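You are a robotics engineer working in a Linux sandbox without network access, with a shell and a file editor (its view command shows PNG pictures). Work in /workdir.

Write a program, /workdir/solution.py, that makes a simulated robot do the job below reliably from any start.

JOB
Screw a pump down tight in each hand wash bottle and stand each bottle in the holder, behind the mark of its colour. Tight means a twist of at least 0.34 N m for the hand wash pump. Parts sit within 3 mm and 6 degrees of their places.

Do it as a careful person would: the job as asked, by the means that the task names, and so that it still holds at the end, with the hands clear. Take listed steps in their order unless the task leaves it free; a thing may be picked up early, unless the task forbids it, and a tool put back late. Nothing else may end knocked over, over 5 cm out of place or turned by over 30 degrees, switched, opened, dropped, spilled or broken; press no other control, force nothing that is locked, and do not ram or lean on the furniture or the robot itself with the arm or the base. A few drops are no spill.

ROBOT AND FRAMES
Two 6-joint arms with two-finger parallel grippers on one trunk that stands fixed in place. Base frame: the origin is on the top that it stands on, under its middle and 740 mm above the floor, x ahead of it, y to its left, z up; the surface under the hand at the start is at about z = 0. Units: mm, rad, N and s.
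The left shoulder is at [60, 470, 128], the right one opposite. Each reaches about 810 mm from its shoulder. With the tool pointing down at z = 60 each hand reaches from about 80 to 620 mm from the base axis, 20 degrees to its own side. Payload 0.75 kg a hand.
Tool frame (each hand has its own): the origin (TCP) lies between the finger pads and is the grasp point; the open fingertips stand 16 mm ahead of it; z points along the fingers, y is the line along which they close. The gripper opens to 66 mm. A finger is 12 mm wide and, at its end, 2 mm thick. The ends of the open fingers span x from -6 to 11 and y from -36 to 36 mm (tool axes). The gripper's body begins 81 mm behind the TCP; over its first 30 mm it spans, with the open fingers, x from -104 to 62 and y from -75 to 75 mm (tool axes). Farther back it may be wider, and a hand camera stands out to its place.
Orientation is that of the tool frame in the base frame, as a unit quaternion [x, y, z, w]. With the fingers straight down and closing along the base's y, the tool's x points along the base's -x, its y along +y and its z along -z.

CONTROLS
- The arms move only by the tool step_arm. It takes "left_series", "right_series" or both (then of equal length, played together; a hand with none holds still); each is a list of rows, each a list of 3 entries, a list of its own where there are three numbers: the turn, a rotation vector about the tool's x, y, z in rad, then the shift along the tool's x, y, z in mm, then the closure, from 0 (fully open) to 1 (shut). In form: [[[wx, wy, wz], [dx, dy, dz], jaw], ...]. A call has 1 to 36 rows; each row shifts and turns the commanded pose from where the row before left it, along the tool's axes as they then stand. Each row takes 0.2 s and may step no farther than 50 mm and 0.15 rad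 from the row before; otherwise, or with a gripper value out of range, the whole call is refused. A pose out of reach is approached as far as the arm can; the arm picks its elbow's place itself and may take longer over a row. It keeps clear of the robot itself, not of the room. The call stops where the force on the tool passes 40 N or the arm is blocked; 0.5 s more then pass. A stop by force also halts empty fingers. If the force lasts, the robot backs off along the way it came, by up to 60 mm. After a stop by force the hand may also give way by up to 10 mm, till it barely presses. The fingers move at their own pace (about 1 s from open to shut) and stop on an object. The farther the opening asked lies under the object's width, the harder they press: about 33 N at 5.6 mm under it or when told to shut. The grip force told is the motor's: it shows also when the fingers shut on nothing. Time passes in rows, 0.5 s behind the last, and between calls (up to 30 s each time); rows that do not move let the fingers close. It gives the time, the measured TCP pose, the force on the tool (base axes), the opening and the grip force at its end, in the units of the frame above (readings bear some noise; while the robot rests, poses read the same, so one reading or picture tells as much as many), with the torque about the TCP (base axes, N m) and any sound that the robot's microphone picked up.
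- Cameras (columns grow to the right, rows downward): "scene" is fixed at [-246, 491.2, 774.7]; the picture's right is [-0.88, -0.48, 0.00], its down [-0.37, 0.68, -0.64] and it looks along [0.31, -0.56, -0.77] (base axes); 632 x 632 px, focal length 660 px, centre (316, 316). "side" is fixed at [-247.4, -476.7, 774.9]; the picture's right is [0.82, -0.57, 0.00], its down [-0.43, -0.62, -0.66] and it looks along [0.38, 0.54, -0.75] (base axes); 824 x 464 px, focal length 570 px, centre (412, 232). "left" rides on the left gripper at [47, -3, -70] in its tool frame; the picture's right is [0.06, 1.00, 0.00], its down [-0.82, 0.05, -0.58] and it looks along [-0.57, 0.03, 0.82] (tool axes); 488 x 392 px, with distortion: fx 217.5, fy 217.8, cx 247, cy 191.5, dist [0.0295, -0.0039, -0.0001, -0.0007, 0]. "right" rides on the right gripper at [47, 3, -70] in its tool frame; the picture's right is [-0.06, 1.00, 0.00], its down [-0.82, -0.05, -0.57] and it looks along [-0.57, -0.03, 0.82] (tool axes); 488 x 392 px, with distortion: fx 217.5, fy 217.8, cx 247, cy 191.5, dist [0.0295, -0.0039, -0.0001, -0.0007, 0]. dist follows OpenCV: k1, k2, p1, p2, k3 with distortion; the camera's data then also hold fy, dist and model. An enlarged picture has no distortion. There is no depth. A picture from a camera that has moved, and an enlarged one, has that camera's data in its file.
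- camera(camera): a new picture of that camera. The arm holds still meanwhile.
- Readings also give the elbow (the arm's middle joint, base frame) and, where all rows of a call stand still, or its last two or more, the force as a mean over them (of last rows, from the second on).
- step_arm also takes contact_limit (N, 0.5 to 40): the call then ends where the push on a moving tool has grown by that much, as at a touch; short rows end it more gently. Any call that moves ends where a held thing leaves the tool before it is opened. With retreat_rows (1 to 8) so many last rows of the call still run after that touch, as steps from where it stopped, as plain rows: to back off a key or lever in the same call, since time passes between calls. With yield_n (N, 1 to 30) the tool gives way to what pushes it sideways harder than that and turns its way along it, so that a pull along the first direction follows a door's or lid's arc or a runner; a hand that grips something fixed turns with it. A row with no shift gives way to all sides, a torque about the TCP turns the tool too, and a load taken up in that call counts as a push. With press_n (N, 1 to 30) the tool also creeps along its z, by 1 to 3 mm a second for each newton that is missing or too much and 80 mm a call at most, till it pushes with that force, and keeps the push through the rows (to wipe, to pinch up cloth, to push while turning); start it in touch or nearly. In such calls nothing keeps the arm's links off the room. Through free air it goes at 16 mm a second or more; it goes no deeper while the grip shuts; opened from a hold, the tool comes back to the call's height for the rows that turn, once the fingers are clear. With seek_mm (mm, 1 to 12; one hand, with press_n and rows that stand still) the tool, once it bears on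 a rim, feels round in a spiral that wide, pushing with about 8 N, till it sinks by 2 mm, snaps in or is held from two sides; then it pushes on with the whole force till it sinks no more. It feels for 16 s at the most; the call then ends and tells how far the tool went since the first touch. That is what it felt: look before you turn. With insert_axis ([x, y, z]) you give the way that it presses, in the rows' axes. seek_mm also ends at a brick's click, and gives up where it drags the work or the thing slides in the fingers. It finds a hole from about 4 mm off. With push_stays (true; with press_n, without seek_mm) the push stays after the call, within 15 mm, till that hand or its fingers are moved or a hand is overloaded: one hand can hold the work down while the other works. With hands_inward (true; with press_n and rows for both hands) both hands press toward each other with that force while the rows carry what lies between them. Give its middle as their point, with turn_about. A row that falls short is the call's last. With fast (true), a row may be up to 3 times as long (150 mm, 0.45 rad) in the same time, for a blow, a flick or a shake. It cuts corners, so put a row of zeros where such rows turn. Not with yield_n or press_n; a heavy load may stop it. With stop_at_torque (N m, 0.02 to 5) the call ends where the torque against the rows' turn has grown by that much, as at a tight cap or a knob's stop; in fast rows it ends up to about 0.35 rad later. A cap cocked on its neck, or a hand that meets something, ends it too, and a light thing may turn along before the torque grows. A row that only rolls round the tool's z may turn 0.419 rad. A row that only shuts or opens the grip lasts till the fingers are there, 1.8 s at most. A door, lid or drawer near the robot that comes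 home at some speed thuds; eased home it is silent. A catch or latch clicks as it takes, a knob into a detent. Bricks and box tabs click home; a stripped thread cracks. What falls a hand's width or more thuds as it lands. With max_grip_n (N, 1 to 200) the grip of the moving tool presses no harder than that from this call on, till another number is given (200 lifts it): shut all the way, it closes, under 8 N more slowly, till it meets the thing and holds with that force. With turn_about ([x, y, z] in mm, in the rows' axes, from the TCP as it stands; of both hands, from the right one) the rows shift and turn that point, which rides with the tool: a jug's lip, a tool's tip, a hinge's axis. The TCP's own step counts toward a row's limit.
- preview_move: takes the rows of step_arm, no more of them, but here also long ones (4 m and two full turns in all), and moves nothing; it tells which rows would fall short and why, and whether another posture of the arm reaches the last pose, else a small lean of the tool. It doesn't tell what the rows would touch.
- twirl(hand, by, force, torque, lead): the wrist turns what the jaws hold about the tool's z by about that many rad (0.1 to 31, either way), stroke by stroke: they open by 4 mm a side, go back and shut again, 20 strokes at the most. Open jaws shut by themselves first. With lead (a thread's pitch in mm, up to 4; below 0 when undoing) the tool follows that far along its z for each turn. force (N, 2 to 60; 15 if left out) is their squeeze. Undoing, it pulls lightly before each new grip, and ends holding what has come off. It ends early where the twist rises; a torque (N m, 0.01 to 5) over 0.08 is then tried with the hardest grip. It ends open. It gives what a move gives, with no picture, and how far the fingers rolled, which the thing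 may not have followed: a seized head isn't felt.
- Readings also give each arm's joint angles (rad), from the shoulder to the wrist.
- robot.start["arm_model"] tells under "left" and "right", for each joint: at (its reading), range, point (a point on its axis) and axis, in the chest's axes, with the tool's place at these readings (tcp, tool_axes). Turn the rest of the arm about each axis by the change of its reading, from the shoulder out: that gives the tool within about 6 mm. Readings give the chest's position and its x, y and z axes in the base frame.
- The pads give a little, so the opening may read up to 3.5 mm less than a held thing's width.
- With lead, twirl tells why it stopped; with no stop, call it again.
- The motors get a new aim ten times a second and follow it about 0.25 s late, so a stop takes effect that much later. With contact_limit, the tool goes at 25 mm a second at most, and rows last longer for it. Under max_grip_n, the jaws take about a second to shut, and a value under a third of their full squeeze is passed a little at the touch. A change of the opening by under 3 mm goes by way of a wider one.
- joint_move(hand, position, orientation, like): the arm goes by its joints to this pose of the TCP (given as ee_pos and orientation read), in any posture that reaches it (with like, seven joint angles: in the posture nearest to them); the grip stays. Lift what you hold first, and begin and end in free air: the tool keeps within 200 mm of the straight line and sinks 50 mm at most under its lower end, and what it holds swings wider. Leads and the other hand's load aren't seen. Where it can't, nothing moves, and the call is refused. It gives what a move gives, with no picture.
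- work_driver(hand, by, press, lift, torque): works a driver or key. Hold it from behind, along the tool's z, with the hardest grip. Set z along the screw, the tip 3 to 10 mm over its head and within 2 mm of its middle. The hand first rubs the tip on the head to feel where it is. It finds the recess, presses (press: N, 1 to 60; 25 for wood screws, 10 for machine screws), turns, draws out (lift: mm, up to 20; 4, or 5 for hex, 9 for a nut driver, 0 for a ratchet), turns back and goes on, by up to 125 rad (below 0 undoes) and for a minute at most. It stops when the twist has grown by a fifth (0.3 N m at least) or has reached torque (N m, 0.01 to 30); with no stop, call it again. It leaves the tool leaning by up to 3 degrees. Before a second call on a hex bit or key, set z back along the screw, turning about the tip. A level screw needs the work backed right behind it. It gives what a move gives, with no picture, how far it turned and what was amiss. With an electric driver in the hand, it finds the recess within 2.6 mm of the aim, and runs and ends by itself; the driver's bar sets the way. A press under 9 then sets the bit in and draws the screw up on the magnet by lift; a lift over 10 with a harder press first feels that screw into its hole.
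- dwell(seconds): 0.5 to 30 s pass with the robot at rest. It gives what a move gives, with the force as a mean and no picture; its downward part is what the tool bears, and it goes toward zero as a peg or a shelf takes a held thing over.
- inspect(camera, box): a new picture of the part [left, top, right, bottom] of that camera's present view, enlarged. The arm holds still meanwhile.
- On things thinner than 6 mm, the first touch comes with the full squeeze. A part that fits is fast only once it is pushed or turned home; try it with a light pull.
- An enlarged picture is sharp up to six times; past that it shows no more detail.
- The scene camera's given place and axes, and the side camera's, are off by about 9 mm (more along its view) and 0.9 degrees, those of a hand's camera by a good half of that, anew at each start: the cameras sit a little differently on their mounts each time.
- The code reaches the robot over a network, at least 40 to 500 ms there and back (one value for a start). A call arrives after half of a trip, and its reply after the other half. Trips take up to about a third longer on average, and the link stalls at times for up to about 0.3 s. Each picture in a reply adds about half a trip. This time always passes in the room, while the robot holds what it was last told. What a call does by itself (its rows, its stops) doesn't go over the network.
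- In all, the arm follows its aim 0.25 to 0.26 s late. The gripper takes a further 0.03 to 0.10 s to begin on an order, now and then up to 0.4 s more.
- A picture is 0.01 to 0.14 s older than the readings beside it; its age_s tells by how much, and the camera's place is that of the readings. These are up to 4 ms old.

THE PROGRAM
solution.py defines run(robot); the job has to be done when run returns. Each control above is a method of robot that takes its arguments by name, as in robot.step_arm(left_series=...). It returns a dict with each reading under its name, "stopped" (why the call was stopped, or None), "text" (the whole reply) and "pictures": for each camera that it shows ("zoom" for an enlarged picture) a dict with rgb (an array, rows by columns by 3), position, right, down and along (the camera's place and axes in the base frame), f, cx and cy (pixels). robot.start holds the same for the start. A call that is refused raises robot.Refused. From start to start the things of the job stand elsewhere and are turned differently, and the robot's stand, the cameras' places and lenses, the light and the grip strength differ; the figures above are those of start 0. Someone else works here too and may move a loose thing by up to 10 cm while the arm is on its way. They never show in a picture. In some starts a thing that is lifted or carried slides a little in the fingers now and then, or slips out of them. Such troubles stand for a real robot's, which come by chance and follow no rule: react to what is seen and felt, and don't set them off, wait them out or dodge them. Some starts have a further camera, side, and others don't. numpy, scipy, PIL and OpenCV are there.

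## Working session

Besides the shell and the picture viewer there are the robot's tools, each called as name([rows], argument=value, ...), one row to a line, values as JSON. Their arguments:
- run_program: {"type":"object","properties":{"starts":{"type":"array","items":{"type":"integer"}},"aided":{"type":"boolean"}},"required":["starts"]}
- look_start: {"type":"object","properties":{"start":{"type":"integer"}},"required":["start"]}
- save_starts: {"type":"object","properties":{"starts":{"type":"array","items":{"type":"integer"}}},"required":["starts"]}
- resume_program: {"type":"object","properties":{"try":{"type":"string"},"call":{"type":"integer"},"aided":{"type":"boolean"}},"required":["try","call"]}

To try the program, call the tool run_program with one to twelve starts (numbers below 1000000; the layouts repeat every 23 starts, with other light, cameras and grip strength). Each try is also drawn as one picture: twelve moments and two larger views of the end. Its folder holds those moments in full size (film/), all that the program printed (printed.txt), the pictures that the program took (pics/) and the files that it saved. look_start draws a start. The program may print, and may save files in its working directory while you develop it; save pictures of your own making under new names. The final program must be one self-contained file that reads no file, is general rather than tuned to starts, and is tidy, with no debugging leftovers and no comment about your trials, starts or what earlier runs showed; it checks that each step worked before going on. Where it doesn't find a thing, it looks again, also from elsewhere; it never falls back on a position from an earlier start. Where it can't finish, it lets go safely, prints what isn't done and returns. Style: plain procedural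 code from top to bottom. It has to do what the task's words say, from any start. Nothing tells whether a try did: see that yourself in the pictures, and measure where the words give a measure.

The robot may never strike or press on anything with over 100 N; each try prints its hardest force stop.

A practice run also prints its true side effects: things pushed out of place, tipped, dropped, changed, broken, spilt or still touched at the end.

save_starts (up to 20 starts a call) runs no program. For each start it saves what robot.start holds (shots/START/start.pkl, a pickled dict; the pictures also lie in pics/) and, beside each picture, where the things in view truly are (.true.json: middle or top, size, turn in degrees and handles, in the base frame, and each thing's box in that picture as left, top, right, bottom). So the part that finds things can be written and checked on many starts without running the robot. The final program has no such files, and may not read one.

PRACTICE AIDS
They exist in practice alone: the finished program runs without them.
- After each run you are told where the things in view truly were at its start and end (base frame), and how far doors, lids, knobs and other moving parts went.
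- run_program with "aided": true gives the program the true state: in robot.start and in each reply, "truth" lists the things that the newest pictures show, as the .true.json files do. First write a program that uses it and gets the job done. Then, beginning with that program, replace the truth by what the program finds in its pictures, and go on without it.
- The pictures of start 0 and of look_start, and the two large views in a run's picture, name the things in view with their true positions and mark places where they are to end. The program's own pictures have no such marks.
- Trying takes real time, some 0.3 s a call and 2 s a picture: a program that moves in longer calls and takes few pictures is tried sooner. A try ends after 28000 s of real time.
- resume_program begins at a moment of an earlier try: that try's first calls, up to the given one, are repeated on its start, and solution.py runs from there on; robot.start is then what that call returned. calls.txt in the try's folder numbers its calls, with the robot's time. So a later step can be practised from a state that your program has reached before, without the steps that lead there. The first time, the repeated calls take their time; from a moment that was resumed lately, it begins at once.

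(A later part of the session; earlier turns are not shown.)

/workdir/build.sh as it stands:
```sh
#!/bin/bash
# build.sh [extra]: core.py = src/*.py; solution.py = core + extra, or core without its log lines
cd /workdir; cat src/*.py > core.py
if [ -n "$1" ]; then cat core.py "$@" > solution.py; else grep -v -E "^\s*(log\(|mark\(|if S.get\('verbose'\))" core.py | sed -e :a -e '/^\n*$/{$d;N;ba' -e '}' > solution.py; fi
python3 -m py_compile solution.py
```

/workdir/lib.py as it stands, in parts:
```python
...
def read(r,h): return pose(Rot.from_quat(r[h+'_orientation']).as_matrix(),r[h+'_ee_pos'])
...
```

```bash
cd /workdir; grep -v -E "refind|cal (left|right)| roll " runs/044_start69011/log.txt | cut -c1-210 | head -150
```

```text
 175.7 #64 MARK surveyed cpu 13 {'leaflet': [442.2, -8.8, 0.3], 'holder': [207.3, -86.1, -0.1], 'blue bottle': [54.7, -139.5, -0.1], 'purple bottle': [152.3, 108.2, -0.0], 'first pump': [174.3, 288.3, 15.9], 's
 175.7 #64 SHIFT second pump right [ 220.  -285.    15.8] 18.00 True [  0.85   1.18  -1.04  -1.85   5.58 -73.19]
 197.8 #71 sight right second pump ([  89.89 -316.2    15.41] [-0.62  0.27 -0.38] 0.99 126)
 201.6 #74 sight right second pump ([  89.26 -316.49   15.34] [-0.63 -0.29 -0.07] 0.97 128)
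 204.8 #75 at grip [-0.   -0.    0.   -0.52 -0.69 -0.24]
 207.2 #77 gripped [-0.   -0.   -0.   -1.04  0.1   1.63] F [1.55 0.89 1.38] M [-0.06  0.04 -0.03] w 3.10 21.30
 213.0 #79 Trouble: the second pump has slipped out of the hand @ work>fit_pump>shift>carry>in_hand
 213.0 #79 MARK trouble cpu 17 {'leaflet': [442.2, -8.8, 0.3], 'holder': [207.3, -86.1, -0.1], 'blue bottle': [54.7, -139.5, -0.1], 'purple bottle': [152.3, 108.2, -0.0], 'first pump': [174.3, 288.3, 15.9], 'se
 222.7 #84 MARK let go cpu 17 {'leaflet': [442.2, -8.8, 0.3], 'holder': [207.3, -86.1, -0.1], 'blue bottle': [54.7, -139.5, -0.1], 'purple bottle': [152.3, 108.2, -0.0], 'first pump': [174.3, 288.3, 15.9], 'sec
 226.9 #89 collar [  55.95 -136.81  114.15] [ 0. -0.  1.] 0.32 93
 234.0 #93 collar [151.32 108.36 115.32] [ 0. -0.  1.] 0.11 99
 246.2 #99 MARK surveyed cpu 19 {'leaflet': [442.4, -17.6, 0.1], 'holder': [207.9, -86.1, -0.0], 'blue bottle': [55.6, -136.2, -0.0], 'purple bottle': [151.7, 108.5, -0.0], 'first pump': [173.7, 288.5, 15.9], '
 246.2 #99 SHIFT first pump left [250.  315.   15.8] 18.00 True [ 1.44 -1.04  1.44 -1.92  5.79  0.  ]
 259.8 #108 sight left first pump ([175.34 288.37  15.49] [ 1.65 -0.15 -0.41] 1.00 191)
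 262.7 #110 sight left first pump ([175.54 288.07  15.43] [ 0.2  -0.3  -0.06] 1.00 183)
 265.9 #111 at grip [-0.    0.    0.    0.41 -0.05 -0.07]
 268.3 #113 gripped [-0.    0.01  0.    1.06  0.23  1.22] F [ 0.46 -1.07  5.15] M [ 0.11 -0.01  0.02] w 30.30 22.20
 270.6 #115 in hand first pump [-0.04  0.04  0.26 -0.06  0.18  0.68] [175.62 286.89  33.93] 1.00 150 F [-0.7 -0.7 -2.6] M [-0.02 -0.01  0.04] w 30.30 21.70
 276.0 #117 in hand first pump [ 0.11  0.03  0.02 -0.05  0.07  0.  ] [247.57 314.03  33.18] 0.99 149 F [-2.3  2.   0.4] M [ 0.02 -0.05 -0.07] w 30.30 22.20
 282.3 #120 down [-0.96  0.01 -0.76] F [0.9 0.6 6.8] M [0.03 0.02 0.  ] w 30.30 21.80
 287.5 #124 sight left first pump ([248.61 315.27  15.1 ] [-0.43  0.26 -0.7 ] 0.99 190)
 287.5 #124 STATION purple bottle first pump left [130. 135.   0.] 2.42
 298.9 #129 SHIFT purple bottle left [130. 135.   0.] 18.00 True [  2.49   1.91   0.     0.     0.   114.96]
 303.0 #134 sight left purple bottle ([152.16 108.46  -0.11] [ 0.51 -0.05 -0.07] 0.96 113)
 310.6 #138 sight left purple bottle ([152.3  107.21  -0.32] [ 0.13 -1.25 -0.21] 0.92 110)
 316.0 #141 at grip [-0.    0.    0.    0.31 -0.24  0.68]
 318.3 #143 gripped [ 0.    0.01  0.    0.53 -0.57  1.35] F [-0.85  0.66  0.44] M [0.   0.09 0.04] w 24.10 22.20
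 318.3 #144    STOP stopped in row 7 (left hand): the held thing left the tool; the commanded pose is now the measured one
 318.3 #144    TEXT ['stopped in row 7 (left hand): the held thing left the tool; the commanded pose is now the measured one']
 320.8 #144 Trouble: the left arm was stopped while it held the purple bottle @ work>fit_pump>shift>carry>bring
 320.8 #144 MARK trouble cpu 27 {'leaflet': [442.4, -17.6, 0.1], 'holder': [207.9, -86.1, -0.0], 'blue bottle': [55.6, -136.2, -0.0], 'purple bottle': [152.3, 107.2, -0.3], 'first pump': [248.6, 315.3, 15.1], '
 329.7 #148 MARK let go cpu 27 {'leaflet': [442.4, -17.6, 0.1], 'holder': [207.9, -86.1, -0.0], 'blue bottle': [55.6, -136.2, -0.0], 'purple bottle': [153.9, 104.6, 0.0], 'first pump': [248.6, 315.3, 15.1], 'se
 334.8 #154 collar [  55.89 -136.33  115.8 ] [-0.    0.01  1.  ] 0.30 98
 342.8 #159 collar [150.6  107.86 114.43] [ 0.09 -0.    1.  ] 0.24 73
 354.2 #165 MARK surveyed cpu 28 {'leaflet': [443.0, -17.9, 0.8], 'holder': [207.4, -85.8, -0.0], 'blue bottle': [55.7, -136.2, -0.0], 'purple bottle': [152.1, 106.9, -0.0], 'first pump': [247.3, 315.0, 15.9], 
 354.2 #165 SHIFT second pump right [ 280.  -300.    15.8] 18.00 True [-1.27 -0.91 -1.55 -1.84 -5.57 -1.19]
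 364.8 #171 sight right second pump ([ 248.38 -232.54   16.18] [ 1.24 -0.9   0.4 ] 0.99 193)
 367.5 #173 sight right second pump ([ 248.5  -232.68   16.16] [ 0.12 -0.14 -0.02] 0.99 185)
 371.7 #175 at grip [-0.    0.   -0.    0.32  0.02 -0.27]
 374.1 #177 gripped [ 0.    0.   -0.    0.34 -0.43  0.99] F [1.24 0.78 4.3 ] M [-0.03  0.01  0.01] w 30.70 22.30
 376.3 #179 in hand second pump [ 0.23  0.33  0.07 -0.16 -0.41  0.16] [ 248.39 -232.18   35.65] 1.00 163 F [ 0.5 -0.4 -1.8] M [0.03 0.   0.03] w 30.70 22.20
 379.9 #181 in hand second pump [-0.04 -0.01 -0.04  0.   -0.02  0.04] [ 278.42 -299.8    34.47] 1.00 163 F [ 3.6  2.4 -1.2] M [ 0.02 -0.03 -0.06] w 30.70 22.10
 385.1 #183 down [-2.07  0.23  0.26] F [-2.8 -0.3  7.7] M [-0.07  0.05  0.05] w 30.70 21.80
 390.3 #187 sight right second pump ([ 277.58 -299.73   15.93] [-0.35  0.05  0.13] 0.99 194)
 390.3 #187 STATION blue bottle second pump right [  85. -255.    0.] -1.66
 395.9 #188 SHIFT blue bottle right [  85. -255.    0.] 18.00 True [  0.38   2.92  -0.04   0.     0.   114.97]
 402.7 #193 sight right blue bottle ([  55.49 -136.63    0.32] [-0.2  -0.45  0.36] 0.97 117)
 407.4 #195 sight right blue bottle ([  55.74 -136.96    0.07] [ 0.26 -0.32 -0.26] 0.96 114)
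 411.7 #197 at grip [-0.   -0.   -0.01  0.4  -0.44 -0.8 ]
 414.1 #199 gripped [-0.   -0.   -0.01  0.29 -0.6  -0.66] F [-0.69  0.19  2.21] M [0.   0.04 0.02] w 23.90 22.00
 416.2 #201 in hand blue bottle [-0.1  -0.03 -0.13 -0.08 -0.46 -0.02] [  54.49 -136.12   19.66] 0.96 94 F [ 0.8  0.5 -3.9] M [ 0.07 -0.01 -0.03] w 23.90 22.30
 420.1 #203 in hand blue bottle [-0.11  0.03 -0.05  0.   -0.14  0.06] [  82.59 -254.69   19.48] 0.95 94 F [-1.1  3.  -2. ] M [ 0.01 -0.05  0.05] w 23.90 22.40
 425.2 #205 down [-0.64 -0.47 -0.13] F [0.4 0.1 6.3] M [-0.28  0.05 -0.1 ] w 23.90 22.30
 430.4 #209 sight right blue bottle ([  84.05 -255.37    0.08] [-0.31  0.1   0.08] 0.96 117)
 455.8 #222 sight left blue bottle ([  85.04 -255.78    0.94] [ 0.99 -0.41  0.86] 0.93 126)
 462.4 #227 sight left blue bottle ([  84.6  -255.74    0.76] [-0.44  0.04 -0.17] 0.87 120)
 467.2 #229 at grip [-0.   -0.01 -0.   -0.14 -0.39 -0.15]
 469.8 #231 gripped [ 0.   -0.01 -0.    0.36 -1.01 -0.13] F [ 0.43 -1.62  2.41] M [-0.12  0.02 -0.04] w 54.90 22.00
 471.4 #232 pressed [  84.11 -255.85   52.57] F [0.7 4.  2.4] M [ 0.15 -0.03  0.05] w 54.90 22.30
 471.4 #232 MARK steadied blue bottle cpu 37 {'leaflet': [443.0, -17.9, 0.8], 'holder': [207.4, -85.8, -0.0], 'blue bottle': [84.6, -255.7, 0.8], 'purple bottle': [152.1, 106.9, -0.0], 'first pump': [247.3, 315
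 481.3 #238 sight right second pump ([ 278.19 -300.09   15.77] [ 0.6  -0.37 -0.16] 1.00 139)
 485.1 #241 sight right second pump ([ 277.88 -299.71   16.1 ] [-0.3   0.38  0.33] 1.00 125)
 488.2 #242 at grip [-0.   -0.    0.    0.55 -0.28 -0.16]
 490.7 #244 gripped [-0.   -0.01 -0.    0.42 -0.55  1.23] F [-0.88  1.59  3.56] M [-0.09  0.03 -0.02] w 29.90 22.00
 493.7 #246 in hand second pump [-0.73  0.04  0.34 -1.04 -0.47  0.43] [ 262.02 -292.38   46.64] 0.89 112 F [ 0.7  0.6 -2.9] M [0.12 0.   0.01] w 29.90 22.10
 505.3 #249 in hand second pump [-3.23  1.39  2.24 -1.11 -0.46 -0.05] [  81.93 -255.38  227.52] 1.00 104 F [-1.5  2.2 -0.2] M [ 0.04  0.01 -0.01] w 29.90 22.20
 505.3 #250 neck [-0.78  0.11 -0.93] 0.87 97
 512.9 #253 in hand second pump [-0.82 -0.66  0.1  -0.05 -0.    0.06] [  80.37 -253.16  196.02] 0.99 102 F [-0.9  0.2  2.7] M [-0.09  0.    0.  ] w 29.90 21.90
 517.5 #255 in hand second pump [ 0.03  0.01  0.04  0.04 -0.01  0.04] [  83.49 -255.45  147.96] 1.00 102 F [0.3 0.4 0.2] M [-0.11 -0.04 -0.03] w 29.90 21.50
 525.6 #259 in hand second pump [-0.54 -5.14 -0.35  1.02 -0.05 -0.03] [  84.96 -254.15  117.92] 1.00 106 F [-1.4  0.9  7.6] M [-0.14  0.01 -0.04] w 29.90 22.20
 525.6 #259 circle 1.50
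 532.1 #261 in hand second pump [-0.14 -1.53  0.09  0.25 -0.   -0.05] [  83.78 -254.39  115.3 ] 0.99 109 F [ 0.7 -5.4 -0.7] M [0.02 0.05 0.02] w 29.90 22.30
 545.9 #267 sight right blue bottle ([  82.82 -255.09    0.23] [-1.84 -1.58  0.23] 0.80 154)
 545.9 #267 collar [  83.37 -254.34  113.17] [0.01 0.01 1.  ] 1.00 75
 552.9 #271 at grip [ 0.    0.   -0.   -0.86  0.21  0.36]
 555.3 #273 gripped [-0.    0.   -0.   -1.16  0.57  0.29] F [-0.37 -2.8   0.2 ] M [-0.05  0.17 -0.03] w 30.10 21.80
 583.1 #289 sight right blue bottle ([  81.64 -254.92   -0.16] [-1.72 -0.57 -0.16] 0.94 172)
 583.1 #289 collar [  81.72 -254.26  110.47] [-0.    0.01  1.  ] 1.00 81
 586.8 #290 at grip [ 0.   -0.   -0.01  0.12 -0.1   0.04]
 589.0 #292 gripped [-0.    0.01 -0.01  0.45  0.1   1.78] F [-0.81  0.09  4.06] M [ 0.01  0.03 -0.02] w 29.90 22.20
 614.7 #307 sight right blue bottle ([  81.33 -254.79   -0.04] [-0.38 -0.53 -0.04] 0.92 161)
 614.7 #307 collar [  81.47 -254.79  109.12] [-0. -0.  1.] 0.99 76
 618.5 #308 at grip [ 0.   -0.   -0.01 -0.44 -0.04  0.89]
 620.8 #310 gripped [-0.    0.   -0.01 -0.09 -0.12  1.39] F [-1.48 -0.88  5.35] M [ 0.   -0.17 -0.1 ] w 29.90 21.90
 639.2 #324 sight right blue bottle ([  80.87 -254.88   -0.15] [-0.61 -0.09 -0.15] 0.93 152)
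 639.2 #324 collar [  80.78 -254.85  107.73] [-0.    0.01  1.  ] 1.00 75
 639.2 #324 TIGHT blue bottle 0.51 0.41 107.73
 665.2 #333 MARK fitted blue bottle cpu 48 {'leaflet': [443.0, -17.9, 0.8], 'holder': [207.4, -85.8, -0.0], 'blue bottle': [80.8, -254.8, 0.0], 'purple bottle': [152.1, 106.9, -0.0], 'first pump': [247.3, 315.0
 665.2 #333 STATION purple bottle first pump left [160. 135.   0.] 2.37
 665.2 #333 SHIFT purple bottle left [160. 135.   0.] 18.00 True [  2.9    1.21   0.     0.     0.   114.96]
 675.3 #342 sight left purple bottle ([152.2  106.94  -0.06] [ 0.13  0.04 -0.02] 0.93 112)
 681.7 #345 sight left purple bottle ([152.2  105.46  -0.1 ] [ 0.01 -1.48 -0.04] 0.90 110)
 684.8 #346 at grip [-0.    0.    0.   -0.3  -0.69 -0.3 ]
 687.1 #348 gripped [-0.    0.    0.    0.02 -0.73  0.5 ] F [-0.51 -0.05  3.28] M [0.07 0.12 0.01] w 23.90 22.40
 689.3 #350 in hand purple bottle [-0.06 -0.36 -0.42  0.79 -0.69 -0.03] [152.31 106.88  17.2 ] 0.84 86 F [-0.2  0.  -4.4] M [-0.06 -0.01 -0.02] w 23.90 22.00
 692.4 #352 in hand purple bottle [-0.38 -0.63 -0.09  1.02 -0.61 -1.15] [159.37 133.95  19.01] 0.86 85 F [ 0.2 -4.8 -2.4] M [0.04 0.04 0.03] w 23.90 21.70
 697.2 #354 down [0.94 0.54 1.38] F [0.6 2.2 8.4] M [ 0.17  0.07 -0.01] w 23.90 22.30
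 702.6 #358 sight left purple bottle ([160.52 135.92   0.15] [-0.42  0.38  0.15] 0.97 113)
 716.9 #366 sight right purple bottle ([162.24 136.2    0.39] [1.72 0.28 0.25] 0.89 126)
 719.5 #368 sight right purple bottle ([162.03 136.21   0.53] [-0.21  0.02  0.13] 0.93 119)
 727.2 #373 at grip [-0.    0.    0.    1.    0.95  1.17]
 729.9 #375 gripped [-0.    0.   -0.    0.91  1.11  1.03] F [1.21 3.05 0.  ] M [0.03 0.07 0.  ] w 55.00 21.40
 731.5 #376 pressed [160.91 136.15  51.51] F [-1.4 -4.2  2.2] M [-0.13  0.04  0.08] w 55.00 21.50
 731.5 #376 MARK steadied purple bottle cpu 53 {'leaflet': [443.0, -17.9, 0.8], 'holder': [207.4, -85.8, -0.0], 'blue bottle': [80.8, -254.8, 0.0], 'purple bottle': [162.0, 136.2, 0.5], 'first pump': [247.3, 31
 741.0 #381 sight left first pump ([248.71 315.19  15.14] [ 1.45  0.23 -0.73] 1.00 138)
 743.7 #383 sight left first pump ([249.11 315.11  15.4 ] [ 0.4  -0.07  0.27] 1.00 124)
 751.5 #388 at grip [0.   0.   0.01 0.76 1.41 1.52]
 753.8 #390 gripped [-0.    0.    0.01 -0.02  2.12  1.6 ] F [-0.79  0.5   1.1 ] M [-0.15 -0.02  0.01] w 30.10 21.60
 756.8 #392 in hand first pump [-0.65  0.32  0.05 -0.11  1.92  0.36] [233.99 304.33  43.65] 0.87 120 F [ 0.   0.9 -3.1] M [-0.05 -0.05  0.  ] w 30.10 22.10
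 770.2 #396 in hand first pump [ 5.35  3.25 -1.97 -4.72  0.68  0.61] [157.79 134.4  224.34] 0.99 97 F [ 0.   3.  -1.3] M [-0.04  0.08 -0.01] w 29.80 21.90
 770.2 #397 neck [ 0.09  0.16 -0.59] 0.85 104
 778.1 #400 in hand first pump [ 0.45 -0.11  0.04 -0.04 -0.07  0.14] [160.5  133.36 196.67] 0.98 97 F [-0.8 -0.9  2.1] M [0.06 0.01 0.03] w 29.80 23.00
 782.8 #402 in hand first pump [ 0.13  0.05  0.14 -0.02 -0.03  0.09] [163.02 135.91 148.84] 0.97 97 F [ 0.2 -0.3  1.5] M [ 0.05 -0.01  0.02] w 29.80 22.30
 794.8 #409 in hand first pump [ 0.13 -2.53  0.01  0.38 -0.06 -0.07] [162.68 135.09 118.93] 1.00 98 F [-0.8  0.5  6.3] M [ 0.1  -0.02  0.04] w 29.80 21.90
 794.8 #409 circle 1.50
 800.3 #411 in hand first pump [-0.11 -2.2  -0.05  0.47  0.08 -0.1 ] [162.83 136.52 117.26] 0.99 99 F [-0.2 -4.3 -1.7] M [-0.04  0.05 -0.03] w 29.80 22.00
 820.7 #418 sight left purple bottle ([160.88 137.38  -0.12] [-1.46  1.5  -0.12] 0.93 154)
 820.7 #418 collar [160.87 137.22 112.51] [ 0. -0.  1.] 1.00 80
 829.1 #423 at grip [-0.    0.    0.   -1.13 -0.53  0.02]
 831.3 #425 gripped [-0.   -0.    0.   -1.08  0.18  0.14] F [ 1.45 -3.09  1.07] M [ 0.07  0.1  -0.07] w 30.00 21.50
 862.5 #444 sight left purple bottle ([161.13 137.08   0.15] [ 0.25 -0.14  0.15] 0.92 163)
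 862.5 #444 collar [161.14 137.05 110.38] [-0.  0.  1.] 1.00 77
 871.0 #449 at grip [-0.   -0.01  0.   -1.03  0.63  0.  ]
 873.2 #451 gripped [-0.   -0.   -0.   -0.57  0.22 -0.29] F [-0.72 -1.81  0.32] M [-0.09 -0.04  0.02] w 29.90 22.30
 900.1 #467 sight left purple bottle ([161.88 136.39  -0.13] [ 0.74 -0.66 -0.13] 0.94 174)
 900.1 #467 collar [161.93 136.32 108.12] [ 0. -0.  1.] 1.00 80
 908.6 #472 at grip [-0.    0.   -0.    1.57  0.15  0.89]
 910.7 #474 gripped [-0.    0.01 -0.    1.31  0.11  0.65] F [-2.18  3.62 -0.06] M [-0.12 -0.03  0.03] w 30.20 21.90
 927.6 #487 sight left purple bottle ([161.31 137.48  -0.06] [-0.62  1.16 -0.06] 0.88 156)
 927.6 #487 collar [161.66 137.19 107.16] [-0.  0.  1.] 1.00 80
 927.6 #487 TIGHT purple bottle 0.52 0.42 107.16
 946.6 #496 MARK fitted purple bottle cpu 61 {'leaflet': [443.0, -17.9, 0.8], 'holder': [207.4, -85.8, -0.0], 'blue bottle': [80.8, -254.8, 0.0], 'purple bottle': [161.7, 137.2, 0.0]}
 946.6 #496 SHIFT blue bottle right [ 214.39 -133.19    7.  ] 41.00 True [ -0.    -2.84  -0.     2.07   0.   114.41]
 953.4 #502 sight right blue bottle ([  80.41 -254.6    -0.43] [-0.37  0.25 -0.43] 0.97 238)
 957.4 #504 sight right blue bottle ([  79.91 -254.65   -0.17] [-0.51 -0.05  0.27] 0.99 211)
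 961.6 #506 at grip [-0.    0.   -0.    0.25  0.26  0.87]
 964.0 #508 gripped [ 0.   -0.   -0.   -0.65 -0.52  0.63] F [0.17 0.36 0.05] M [ 0.04 -0.04 -0.01] w 30.10 22.10
 967.2 #510 in hand blue bottle [-0.46 -0.9  -0.64  0.15 -0.64  0.92] [  76.43 -253.36   39.52] 0.97 151 F [-0.5 -0.6 -3.3] M [ 0.05 -0.06 -0.03] w 30.10 21.80
 975.3 #514 in hand blue bottle [-0.53  1.5  -0.63 -0.05  0.19 -0.56] [ 214.07 -137.12   39.54] 0.84 145 F [ 0.9  5.1 -1.8] M [-0.07  0.04  0.07] w 30.10 22.30
 975.3 #518 in hand blue bottle [-0.06  0.01 -0.06 -0.03 -0.01 -0.02] [ 213.94 -137.14   39.54] 0.84 147 F [ 0.9  5.1 -1.8] M [-0.07  0.04  0.07] w 30.10 22.30
 986.7 #523 over [-0.22 -0.42 24.57] F [ 0.3  0.1 -4.1] M [ 0.06 -0.02  0.  ] w 30.10 22.20
 989.7 #524 into [ 0.91 -1.7   7.5 ] F [ 0.   0.  -0.4] M [-0.08  0.05  0.05] w 30.10 22.00
 989.7 #525 in hand blue bottle [-0.02 -0.04  0.04  0.04  0.    0.02] [ 215.26 -134.85   14.49] 0.84 146 F [ 0.   0.  -0.4] M [-0.08  0.05  0.05] w 30.10 22.00
 994.1 #527 down [-0.01  0.62  1.08] F [-0.4  2.4 10.1] M [-0.2   0.36 -0.08] w 30.10 22.10
 999.3 #531 sight right blue bottle ([ 215.78 -134.28    7.62] [ 0.54 -0.05  0.62] 0.81 237)
 999.3 #531 MARK stood blue bottle cpu 66 {'leaflet': [443.0, -17.9, 0.8], 'holder': [207.4, -85.8, -0.0], 'blue bottle': [215.8, -134.3, 7.6], 'purple bottle': [161.7, 137.2, 0.0]}
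 999.3 #531 SHIFT purple bottle left [189.14 -41.6    7.  ] 41.00 True [  3.14   0.     0.     0.     0.   114.16]
1010.3 #537 sight left purple bottle ([161.19 136.86   0.19] [-0.47 -0.33  0.19] 0.93 170)
1014.8 #539 sight left purple bottle ([161.2  137.06   0.09] [ 0.02  0.2  -0.1 ] 0.93 157)
1022.5 #544 at grip [-0.   -0.   -0.    0.75  1.01  0.25]
```

View /workdir/runs/044_start69011/film.png

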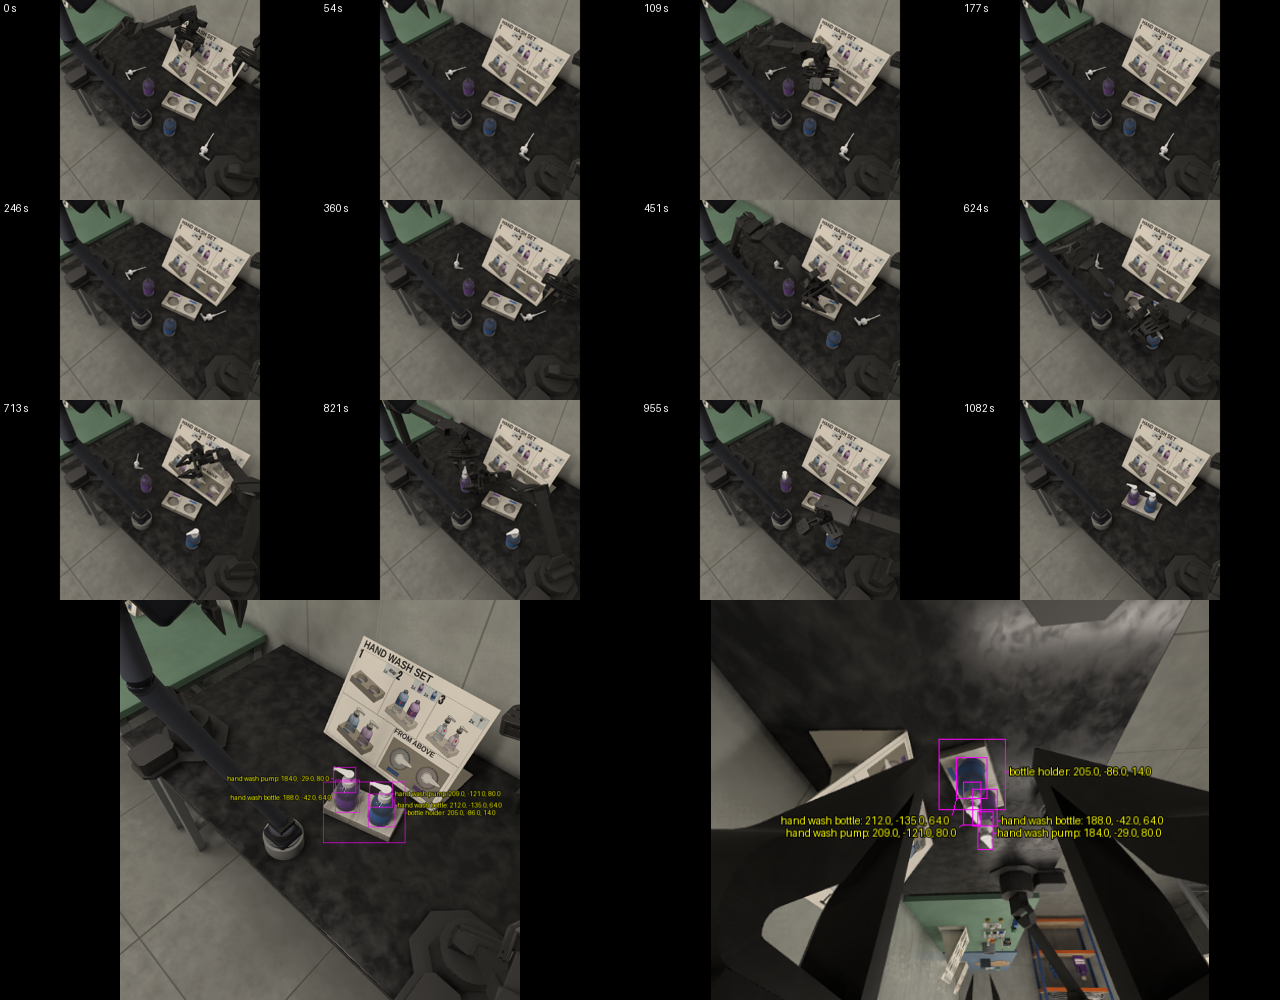

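```bash
cd /workdir; grep -H -E "Trouble" runs/0[34]*/printed.txt | cut -c6-150
```

```text
030_start16/printed.txt:Trouble: the right arm was stopped on its way: staged drop
030_start16/printed.txt:Trouble: not found: blue bottle
030_start16/printed.txt:Trouble: not found: blue bottle
030_start16/printed.txt:Trouble: not found: blue bottle
030_start16/printed.txt:Trouble: not found: blue bottle
031_start106/printed.txt:Trouble: the right arm was stopped while it held the blue bottle
031_start24/printed.txt:Trouble: the holder has moved
032_start104/printed.txt:Trouble: not found: blue bottle
032_start104/printed.txt:Trouble: not found: blue bottle
032_start104/printed.txt:Trouble: not found: blue bottle
032_start104/printed.txt:Trouble: not found: blue bottle
032_start104/printed.txt:Trouble: not found: blue bottle
033_start109/printed.txt:Trouble: not found: blue bottle
033_start109/printed.txt:Trouble: the purple bottle has slipped out of the hand
033_start109/printed.txt:Trouble: there is no place to work on the blue bottle
033_start109/printed.txt:Trouble: the right arm was stopped on its way: staged drop
033_start109/printed.txt:Trouble: there is no place to work on the blue bottle
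034_start110/printed.txt:Trouble: not found: blue bottle
034_start110/printed.txt:Trouble: not found: blue bottle
034_start110/printed.txt:Trouble: not found: blue bottle
034_start110/printed.txt:Trouble: not found: blue bottle
034_start110/printed.txt:Trouble: not found: blue bottle
035_start104/printed.txt:Trouble: the right arm was stopped on its way: staged drop
036_start109/printed.txt:Trouble: the right arm was stopped on its way: staged drop
036_start109/printed.txt:Trouble: the purple bottle is not where it was
038_start213/printed.txt:Trouble: the purple bottle has slipped out of the hand
038_start231/printed.txt:Trouble: the purple bottle is not where it was
039_start4613/printed.txt:Trouble: the left arm was stopped on its way: stopped in row 11 (left hand): the held thing left the tool; the commande
039_start4617/printed.txt:Trouble: the left arm was stopped near where it is sent
039_start4618/printed.txt:Trouble: the right arm finds no free way
039_start4618/printed.txt:Trouble: the right arm finds no free way
039_start4618/printed.txt:Trouble: the right arm finds no free way
039_start4618/printed.txt:Trouble: the right arm finds no free way
039_start4618/printed.txt:Trouble: the right arm finds no free way
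039_start4618/printed.txt:Trouble: the right arm finds no free way
039_start4618/printed.txt:Trouble: the right arm finds no free way
039_start4618/printed.txt:Trouble: the right arm finds no free way
040_start23021/printed.txt:Trouble: the left arm was stopped on its way: stopped in row 10 (left hand): the held thing left the tool; the command
041_start23012/printed.txt:Trouble: the first pump was not found
041_start23012/printed.txt:Trouble: the first pump was not found
041_start23012/printed.txt:Trouble: the first pump was not found
041_start23012/printed.txt:Trouble: the first pump was not found
041_start23012/printed.txt:Trouble: the first pump was not found
041_start23012/printed.txt:Trouble: the first pump was not found
041_start23012/printed.txt:Trouble: the first pump was not found
041_start23012/printed.txt:Trouble: the first pump was not found
042_start46003/printed.txt:Trouble: the blue bottle is not where it was
042_start46003/printed.txt:Trouble: not found: blue bottle
042_start46003/printed.txt:Trouble: not found: blue bottle
042_start46003/printed.txt:Trouble: not found: blue bottle
042_start46003/printed.txt:Trouble: not found: blue bottle
042_start46003/printed.txt:Trouble: not found: blue bottle
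042_start46003/printed.txt:Trouble: not found: blue bottle
042_start46003/printed.txt:Trouble: not found: blue bottle
042_start46005/printed.txt:Trouble: the right arm was stopped on its way: stopped in row 12 (right hand): the held thing left the tool; the comma
042_start46005/printed.txt:Trouble: the left arm was stopped on its way: stopped in row 8 (left hand): the held thing left the tool; the commande
043_start46009/printed.txt:Trouble: not found: leaflet
043_start46009/printed.txt:Trouble: not found: leaflet
043_start46013/printed.txt:Trouble: the right arm was stopped on its way: stopped in row 15 (right hand): the held thing left the tool; the comma
043_start46018/printed.txt:Trouble: the right arm was stopped near where it is sent: stopped in row 2 (right hand): the arm was blocked; the comm
044_start69011/printed.txt:Trouble: the second pump has slipped out of the hand
044_start69011/printed.txt:Trouble: the left arm was stopped while it held the purple bottle
```

```bash
cd /workdir; cp solution.py dev_044.py; rm -rf old/src_044; cp -r src old/src_044; ./build.sh; wc solution.py; awk 'length>120{print FILENAME": "FNR}' solution.py; grep -n -E "\blog\(|\bmark\(|verbose|pickle|open\(|\bft\(" solution.py; python3 -m pyflakes solution.py 2>&1 | head; python3 - <<'E'
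import ast,re
src=open('/workdir/solution.py').read(); t=ast.parse(src)
names=[n.name for n in t.body if isinstance(n,(ast.FunctionDef,ast.ClassDef))]
for n in t.body:
    if isinstance(n,ast.Assign):
        for x in ast.walk(n.targets[0]):
            if isinstance(x,ast.Name): names.append(x.id)
print([n for n in names if len(re.findall(r'\b'+n+r'\b',src))<2])
for f in ast.walk(t):
    if isinstance(f,ast.FunctionDef):
        st={x.id for x in ast.walk(f) if isinstance(x,ast.Name) and isinstance(x.ctx,ast.Store)}|{a.arg for a in f.args.args}
        ld={x.id for x in ast.walk(f) if isinstance(x,ast.Name) and isinstance(x.ctx,ast.Load)}
        if st-ld-{'_'}: print(f.name,st-ld)
E
cat src/20_kin.py; sed -n 60,210p src/40_room.py
```

```text
 1962 11921 87626 solution.py
885:        plan = np.log((plan + 10) / (np.percentile(plan[seen], 30) + 10)) / (1.5 if cue == "white" else 1.1)
python3.13: No module named pyflakes
['run']
# ---------------------------------------------------------------- the arms' kinematics

SHOULDER = {"left": np.array([60.0, 470.0, 128.0]), "right": np.array([60.0, -470.0, 128.0])}
SENSE = {"left": -1.0, "right": 1.0}
UPPER_ARM = np.array([59.55, 0.0, 300.0])
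FOREARM, WRIST_TO_TCP = 300.0, 199.8
# The joints' ranges, less a margin; the elbow and the wrist also keep off their straight postures.
LOW = np.array([-2.9, -1.7, 0.42, -2.95, 0.25, -2.98])
HIGH = np.array([2.9, 1.17, 3.0, 2.95, 2.15, 2.98])
# The wrist's roll is planned between minus and plus this angle.
ROLL = 2.85
OPEN = 66.0


def turns(axis, angles):
    R = np.zeros((len(angles), 3, 3))
    i, j = (axis + 1) % 3, (axis + 2) % 3
    R[:, axis, axis] = 1
    R[:, i, i] = R[:, j, j] = np.cos(angles)
    R[:, j, i] = np.sin(angles)
    R[:, i, j] = -np.sin(angles)
    return R


def chain(hand, Q):
    """Tool poses, elbows and wrists for rows of joint angles."""
    Q, s = np.atleast_2d(Q), SENSE[hand]
    R = turns(2, s * Q[:, 0]) @ turns(1, Q[:, 1])
    elbow = SHOULDER[hand] + R @ UPPER_ARM
    R = R @ turns(1, Q[:, 2])
    wrist = elbow + FOREARM * R[:, :, 2]
    T = np.tile(np.eye(4), (len(Q), 1, 1))
    T[:, :3, :3] = R @ turns(2, s * Q[:, 3]) @ turns(1, Q[:, 4]) @ turns(2, s * Q[:, 5])
    T[:, :3, 3] = wrist + WRIST_TO_TCP * T[:, :3, 2]
    base = S[hand]["base"]
    return base @ T, apply(base, elbow), apply(base, wrist)


def fk(hand, q):
    return chain(hand, q)[0][0]


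def ik(hand, T):
    """Rows of joint angles (elbow up, wrist bent forward) for tool poses; NaN out of reach."""
    T, s = inv(S[hand]["base"]) @ np.reshape(T, (-1, 4, 4)), SENSE[hand]
    w = T[:, :3, 3] - WRIST_TO_TCP * T[:, :3, 2] - SHOULDER[hand]
    d, upper = np.linalg.norm(w, axis=1), np.linalg.norm(UPPER_ARM)
    yaw, slope = np.arctan2(w[:, 1], w[:, 0]), np.arccos(w[:, 2] / d)
    with np.errstate(invalid="ignore"):
        q2 = slope - np.arccos((upper ** 2 + d ** 2 - FOREARM ** 2) / (2 * upper * d))
        fore = slope + np.arccos((FOREARM ** 2 + d ** 2 - upper ** 2) / (2 * FOREARM * d))
    q2 -= np.arctan2(UPPER_ARM[0], UPPER_ARM[2])
    M = turns(1, -fore) @ turns(2, -yaw) @ T[:, :3, :3]
    return np.c_[s * yaw, q2, fore - q2, s * np.arctan2(M[:, 1, 2], M[:, 0, 2]),
                 np.arccos(np.clip(M[:, 2, 2], -1, 1)), s * np.arctan2(M[:, 2, 1], -M[:, 2, 0])]


def slack(hand, Q):
    """How far each row of true joint angles is from its nearest limit; below 0 out of reach."""
    Q = np.atleast_2d(Q) - S[hand]["offset"]
    return np.nan_to_num(np.minimum(Q - LOW, HIGH - Q).min(1), nan=-1.0)


def least_slack(hand):
    """The least slack that the arm's next move may have; it allows for an arm that rests past a limit."""
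    return min(-0.04, slack(hand, angles(hand))[0] - 0.03)


def motor_angles(hand):
    """The joints as the motors read them, made finer by the TCP's reading."""
    now = S["now"]
    q = np.array(now[hand + "_joint angles"])[[0, 1, 3, 4, 5, 6]]
    P = chain(hand, q + np.r_[np.zeros((1, 6)), 1e-4 * np.eye(6)])[0][:, :3, 3]
    J = (P[1:] - P[0]).T / 1e-4
    miss = apply(S[hand]["base"], now[hand + "_ee_pos"]) - P[0]
    return q + J.T @ np.linalg.solve(J @ J.T + 1e4 * np.eye(3), miss)


def angles(hand):
    return motor_angles(hand) + S[hand]["offset"]


def tool(hand):
    return fk(hand, angles(hand))


def width(hand):
    return S["now"][hand + "_grip_width"]


    return np.linalg.norm(np.maximum(D, 0), axis=-1) + np.minimum(D.max(-1), 0)


def room_gap(P, skip=()):
    """Distances of points from the wall, the robot's mast and all behind it, its feet, the holder and the leaflet."""
    foot, mast = np.array([0.0, 0.0, 90.0]), np.array([-160.0, 0.0, 470.0])
    along = np.clip((P - foot) @ mast / (mast @ mast), 0, 1.3)
    gaps = [630 - P[..., 0], 600 - np.abs(P[..., 1]),
            np.linalg.norm(P - foot - along[..., None] * mast, axis=-1) - 26,
            np.where(P[..., 0] < along * mast[0], np.abs(P[..., 1]), np.inf)]
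    side = np.abs(P[..., 1]) - SHOULDER["left"][1]
    from_mast, from_shoulder = np.hypot(P[..., 0], P[..., 1]), np.hypot(P[..., 0] - SHOULDER["left"][0], side)
    for out, top in ((from_mast - 48, 100), (from_shoulder - 104, 12), (from_shoulder - 63, 80),
                     (from_shoulder - 42, 160), (np.maximum(np.abs(side) - 46, P[..., 0]), 54)):
        gaps.append(beyond(np.stack([out, P[..., 2] - top], -1)))
    for name, half in (("holder", HOLDER_HALF), ("leaflet", LEAFLET_HALF)):
        if name in S["things"] and name not in skip:
            L = apply(inv(S["things"][name]), P)
            gap = beyond(np.abs(L - half[2] * UP) - half)
            if name == "leaflet":
                gap = np.maximum(gap, (L + [0, half[1], 0]) @ LEAFLET_FACE)
            gaps.append(gap)
    return np.min(gaps, 0)


def guard_gap(hand, Q, opening):
    """How far a gripper is from the drum round its arm's foot, and from other poses, that the robot bars."""
    half = ([(x, opening / 2 + 10, z) for x in (-10, 12) for z in (0, -35, -70)] + [(-24, 70, -86), (18, 70, -86)]
            + [(x, y, z) for x in (-92, 48) for y in (0, 21) for z in (-90, -135)])
    T = chain(hand, Q - S[hand]["offset"])[0]
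    P = np.r_[half, np.multiply(half, [1, -1, 1])] @ T[:, :3, :3].transpose(0, 2, 1) + T[:, None, :3, 3]
    out = np.linalg.norm((P - SHOULDER[hand])[..., :2], axis=-1)
    gap = beyond(np.stack([out - 114, P[..., 2] - 104], -1)).min(1)
    for q in S[hand]["barred"]:
        gap = np.minimum(gap, 200 * np.abs(Q - q).max(1) - 25)
    return gap


def clearance(hand, Q, skip=(), opening=OPEN, other=None):
    """The arm's least distance from anything, for rows of joint angles.

    skip names things, "table" or "arm" (the other one) to leave out; other is where that arm is.
    """
    P, radii = arm_balls(hand, np.nan_to_num(Q), opening)
    gap = room_gap(P, skip)
    q, own = np.nan_to_num(np.atleast_2d(Q)), P[:, :-ARM_BALLS] - SHOULDER[hand]
    upper = (turns(2, SENSE[hand] * q[:, 0]) @ turns(1, q[:, 1]))[:, None, :, 2]
    along = np.clip((own * upper).sum(-1, keepdims=True), 0, UPPER_ARM[2])
    gap[:, :-ARM_BALLS] = np.minimum(gap[:, :-ARM_BALLS], np.linalg.norm(own - along * upper, axis=-1) - 25)
    if "table" not in skip:
        gap = np.minimum(gap, P[..., 2] - S["floor"])
    carried = [name for h in HANDS for name in S[h]["load"]]
    balls = [placed(T, name) for name, T in S["things"].items()
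             if kind(name) in BALLS and name not in skip and name not in carried]
    if "arm" not in skip:
        centres, sizes = arm_balls(OTHER[hand], angles(OTHER[hand]) if other is None else other)
        balls.append(np.c_[centres[0], sizes])
    if balls:
        balls = np.vstack(balls)
        near = (cdist(P.reshape(-1, 3), balls[:, :3]) - balls[:, 3]).min(1)
        gap = np.minimum(gap, near.reshape(gap.shape))
    return np.minimum((gap - radii).min(1), guard_gap(hand, q, opening))


def leeway(hand, poses, skip=(), opening=OPEN, other=None):
    """The clearance at tool poses; less where a joint nears its limit, and below 0 out of reach."""
    Q = ik(hand, np.array(poses))
    room = 250 * slack(hand, Q)
    reached = room > 0
    if reached.any():
        room[reached] = np.minimum(room[reached], clearance(hand, Q[reached], skip, opening, other))
    return room


def route(hand, ends, margin, skip=(), joints=np.asarray):
    """Legs of a path that keeps the margin, except near its two ends, as rows of joint angles.

    The ends are joint angles, or any other numbers that the function joints turns into such.
    Where no such path is found, it settles for a smaller margin.
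    """
    for share, tries in ((1.0, 250), (0.75, 400), (0.5, 900)):
        legs = find_route(hand, np.array(ends), share * margin, skip, joints, tries)
        if legs:
            return legs
    raise Trouble(f"the {hand} arm finds no free way")


def find_route(hand, ends, margin, skip, joints, tries):
    """Grows random trees of free legs from both ends till they meet. Returns the way, shortened, or None."""
    random, size = S["random"], ends.shape[1]
    opening = 32.0 if S[hand]["load"] else width(hand)
    at_ends, least = clearance(hand, joints(ends), skip, opening) - 2, least_slack(hand) - 0.01

    def between(a, b):
        return np.linspace(a, b, int(np.abs(b - a).max() / 0.035) + 2)

    def free(a, b):
        X = between(a, b)[::-1]
        Q, need = joints(X), np.minimum(margin, (at_ends + 50 * cdist(X, ends, "chebyshev")).min(1))
        return (slack(hand, Q).min() > least and np.abs(np.diff(Q, axis=0)).max() < 0.4 and
                all((clearance(hand, Q[k::4], skip, opening) >= need[k::4]).all() for k in range(min(4, len(Q)))))

    def nearest(tree, point):
        return min(tree, key=lambda way: np.abs((way[-1] - point) * [1, 1, 0.7, 0.5, 0.5, 0.3][:size]).sum())

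    def shortened(way):
        if len(way) < 2:
            return way
        return way[:1] + shortened(way[next(k for k in range(len(way))[::-1] if k == 1 or free(way[0], way[k])):])

    trees, way = [[[end]] for end in ends], list(ends) if free(*ends) else None
    for k in range(0 if way else tries):
        aim = ends[0] + np.clip(random.uniform(-0.6, 1.6), 0, 1) * (ends[1] - ends[0])
        aim = aim + random.normal(0, random.uniform(0.15, 0.8), size)
        branch = nearest(trees[k % 2], aim)
        tip = branch[-1] + (aim - branch[-1]) * min(random.uniform(0.1, 0.6) / np.abs(aim - branch[-1]).max(), 1)
        if free(branch[-1], tip):
            trees[k % 2].append(branch + [tip])
            other = nearest(trees[1 - k % 2], tip)
            if free(tip, other[-1]):
                way = (branch + [tip] + other[::-1])[::-1 if k % 2 else 1]
                break
    if not way:
        return None
    for _ in range(4):
        way = shortened([point for a, b in zip(way, way[1:]) for point in np.linspace(a, b, 4)[:3]] + way[-1:])[::-1]
    return [joints(between(a, b)) for a, b in zip(way, way[1:])]


def run_legs(hand, legs, speed):
    """Runs along the legs of a route, at speed mm a row."""
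    stopped = follow(hand, np.vstack([paced(hand, leg, speed) for leg in legs] + [legs[-1][-1]]))
    if stopped:
        raise Trouble(f"the {hand} arm was stopped on its way: {stopped}")
    settle(hand, legs[-1][-1], 3.0)


def travel(hand, goal, speed=36, margin=22.0, skip=()):
    """Takes the arm through free air to a row of joint angles."""
    if slack(hand, goal)[0] < -0.04:
        raise Trouble(f"a pose is out of the {hand} arm's reach")
    if np.abs(angles(hand) - goal).max() > 0.02:
        run_legs(hand, route(hand, [angles(hand), goal], margin, skip), speed)
```

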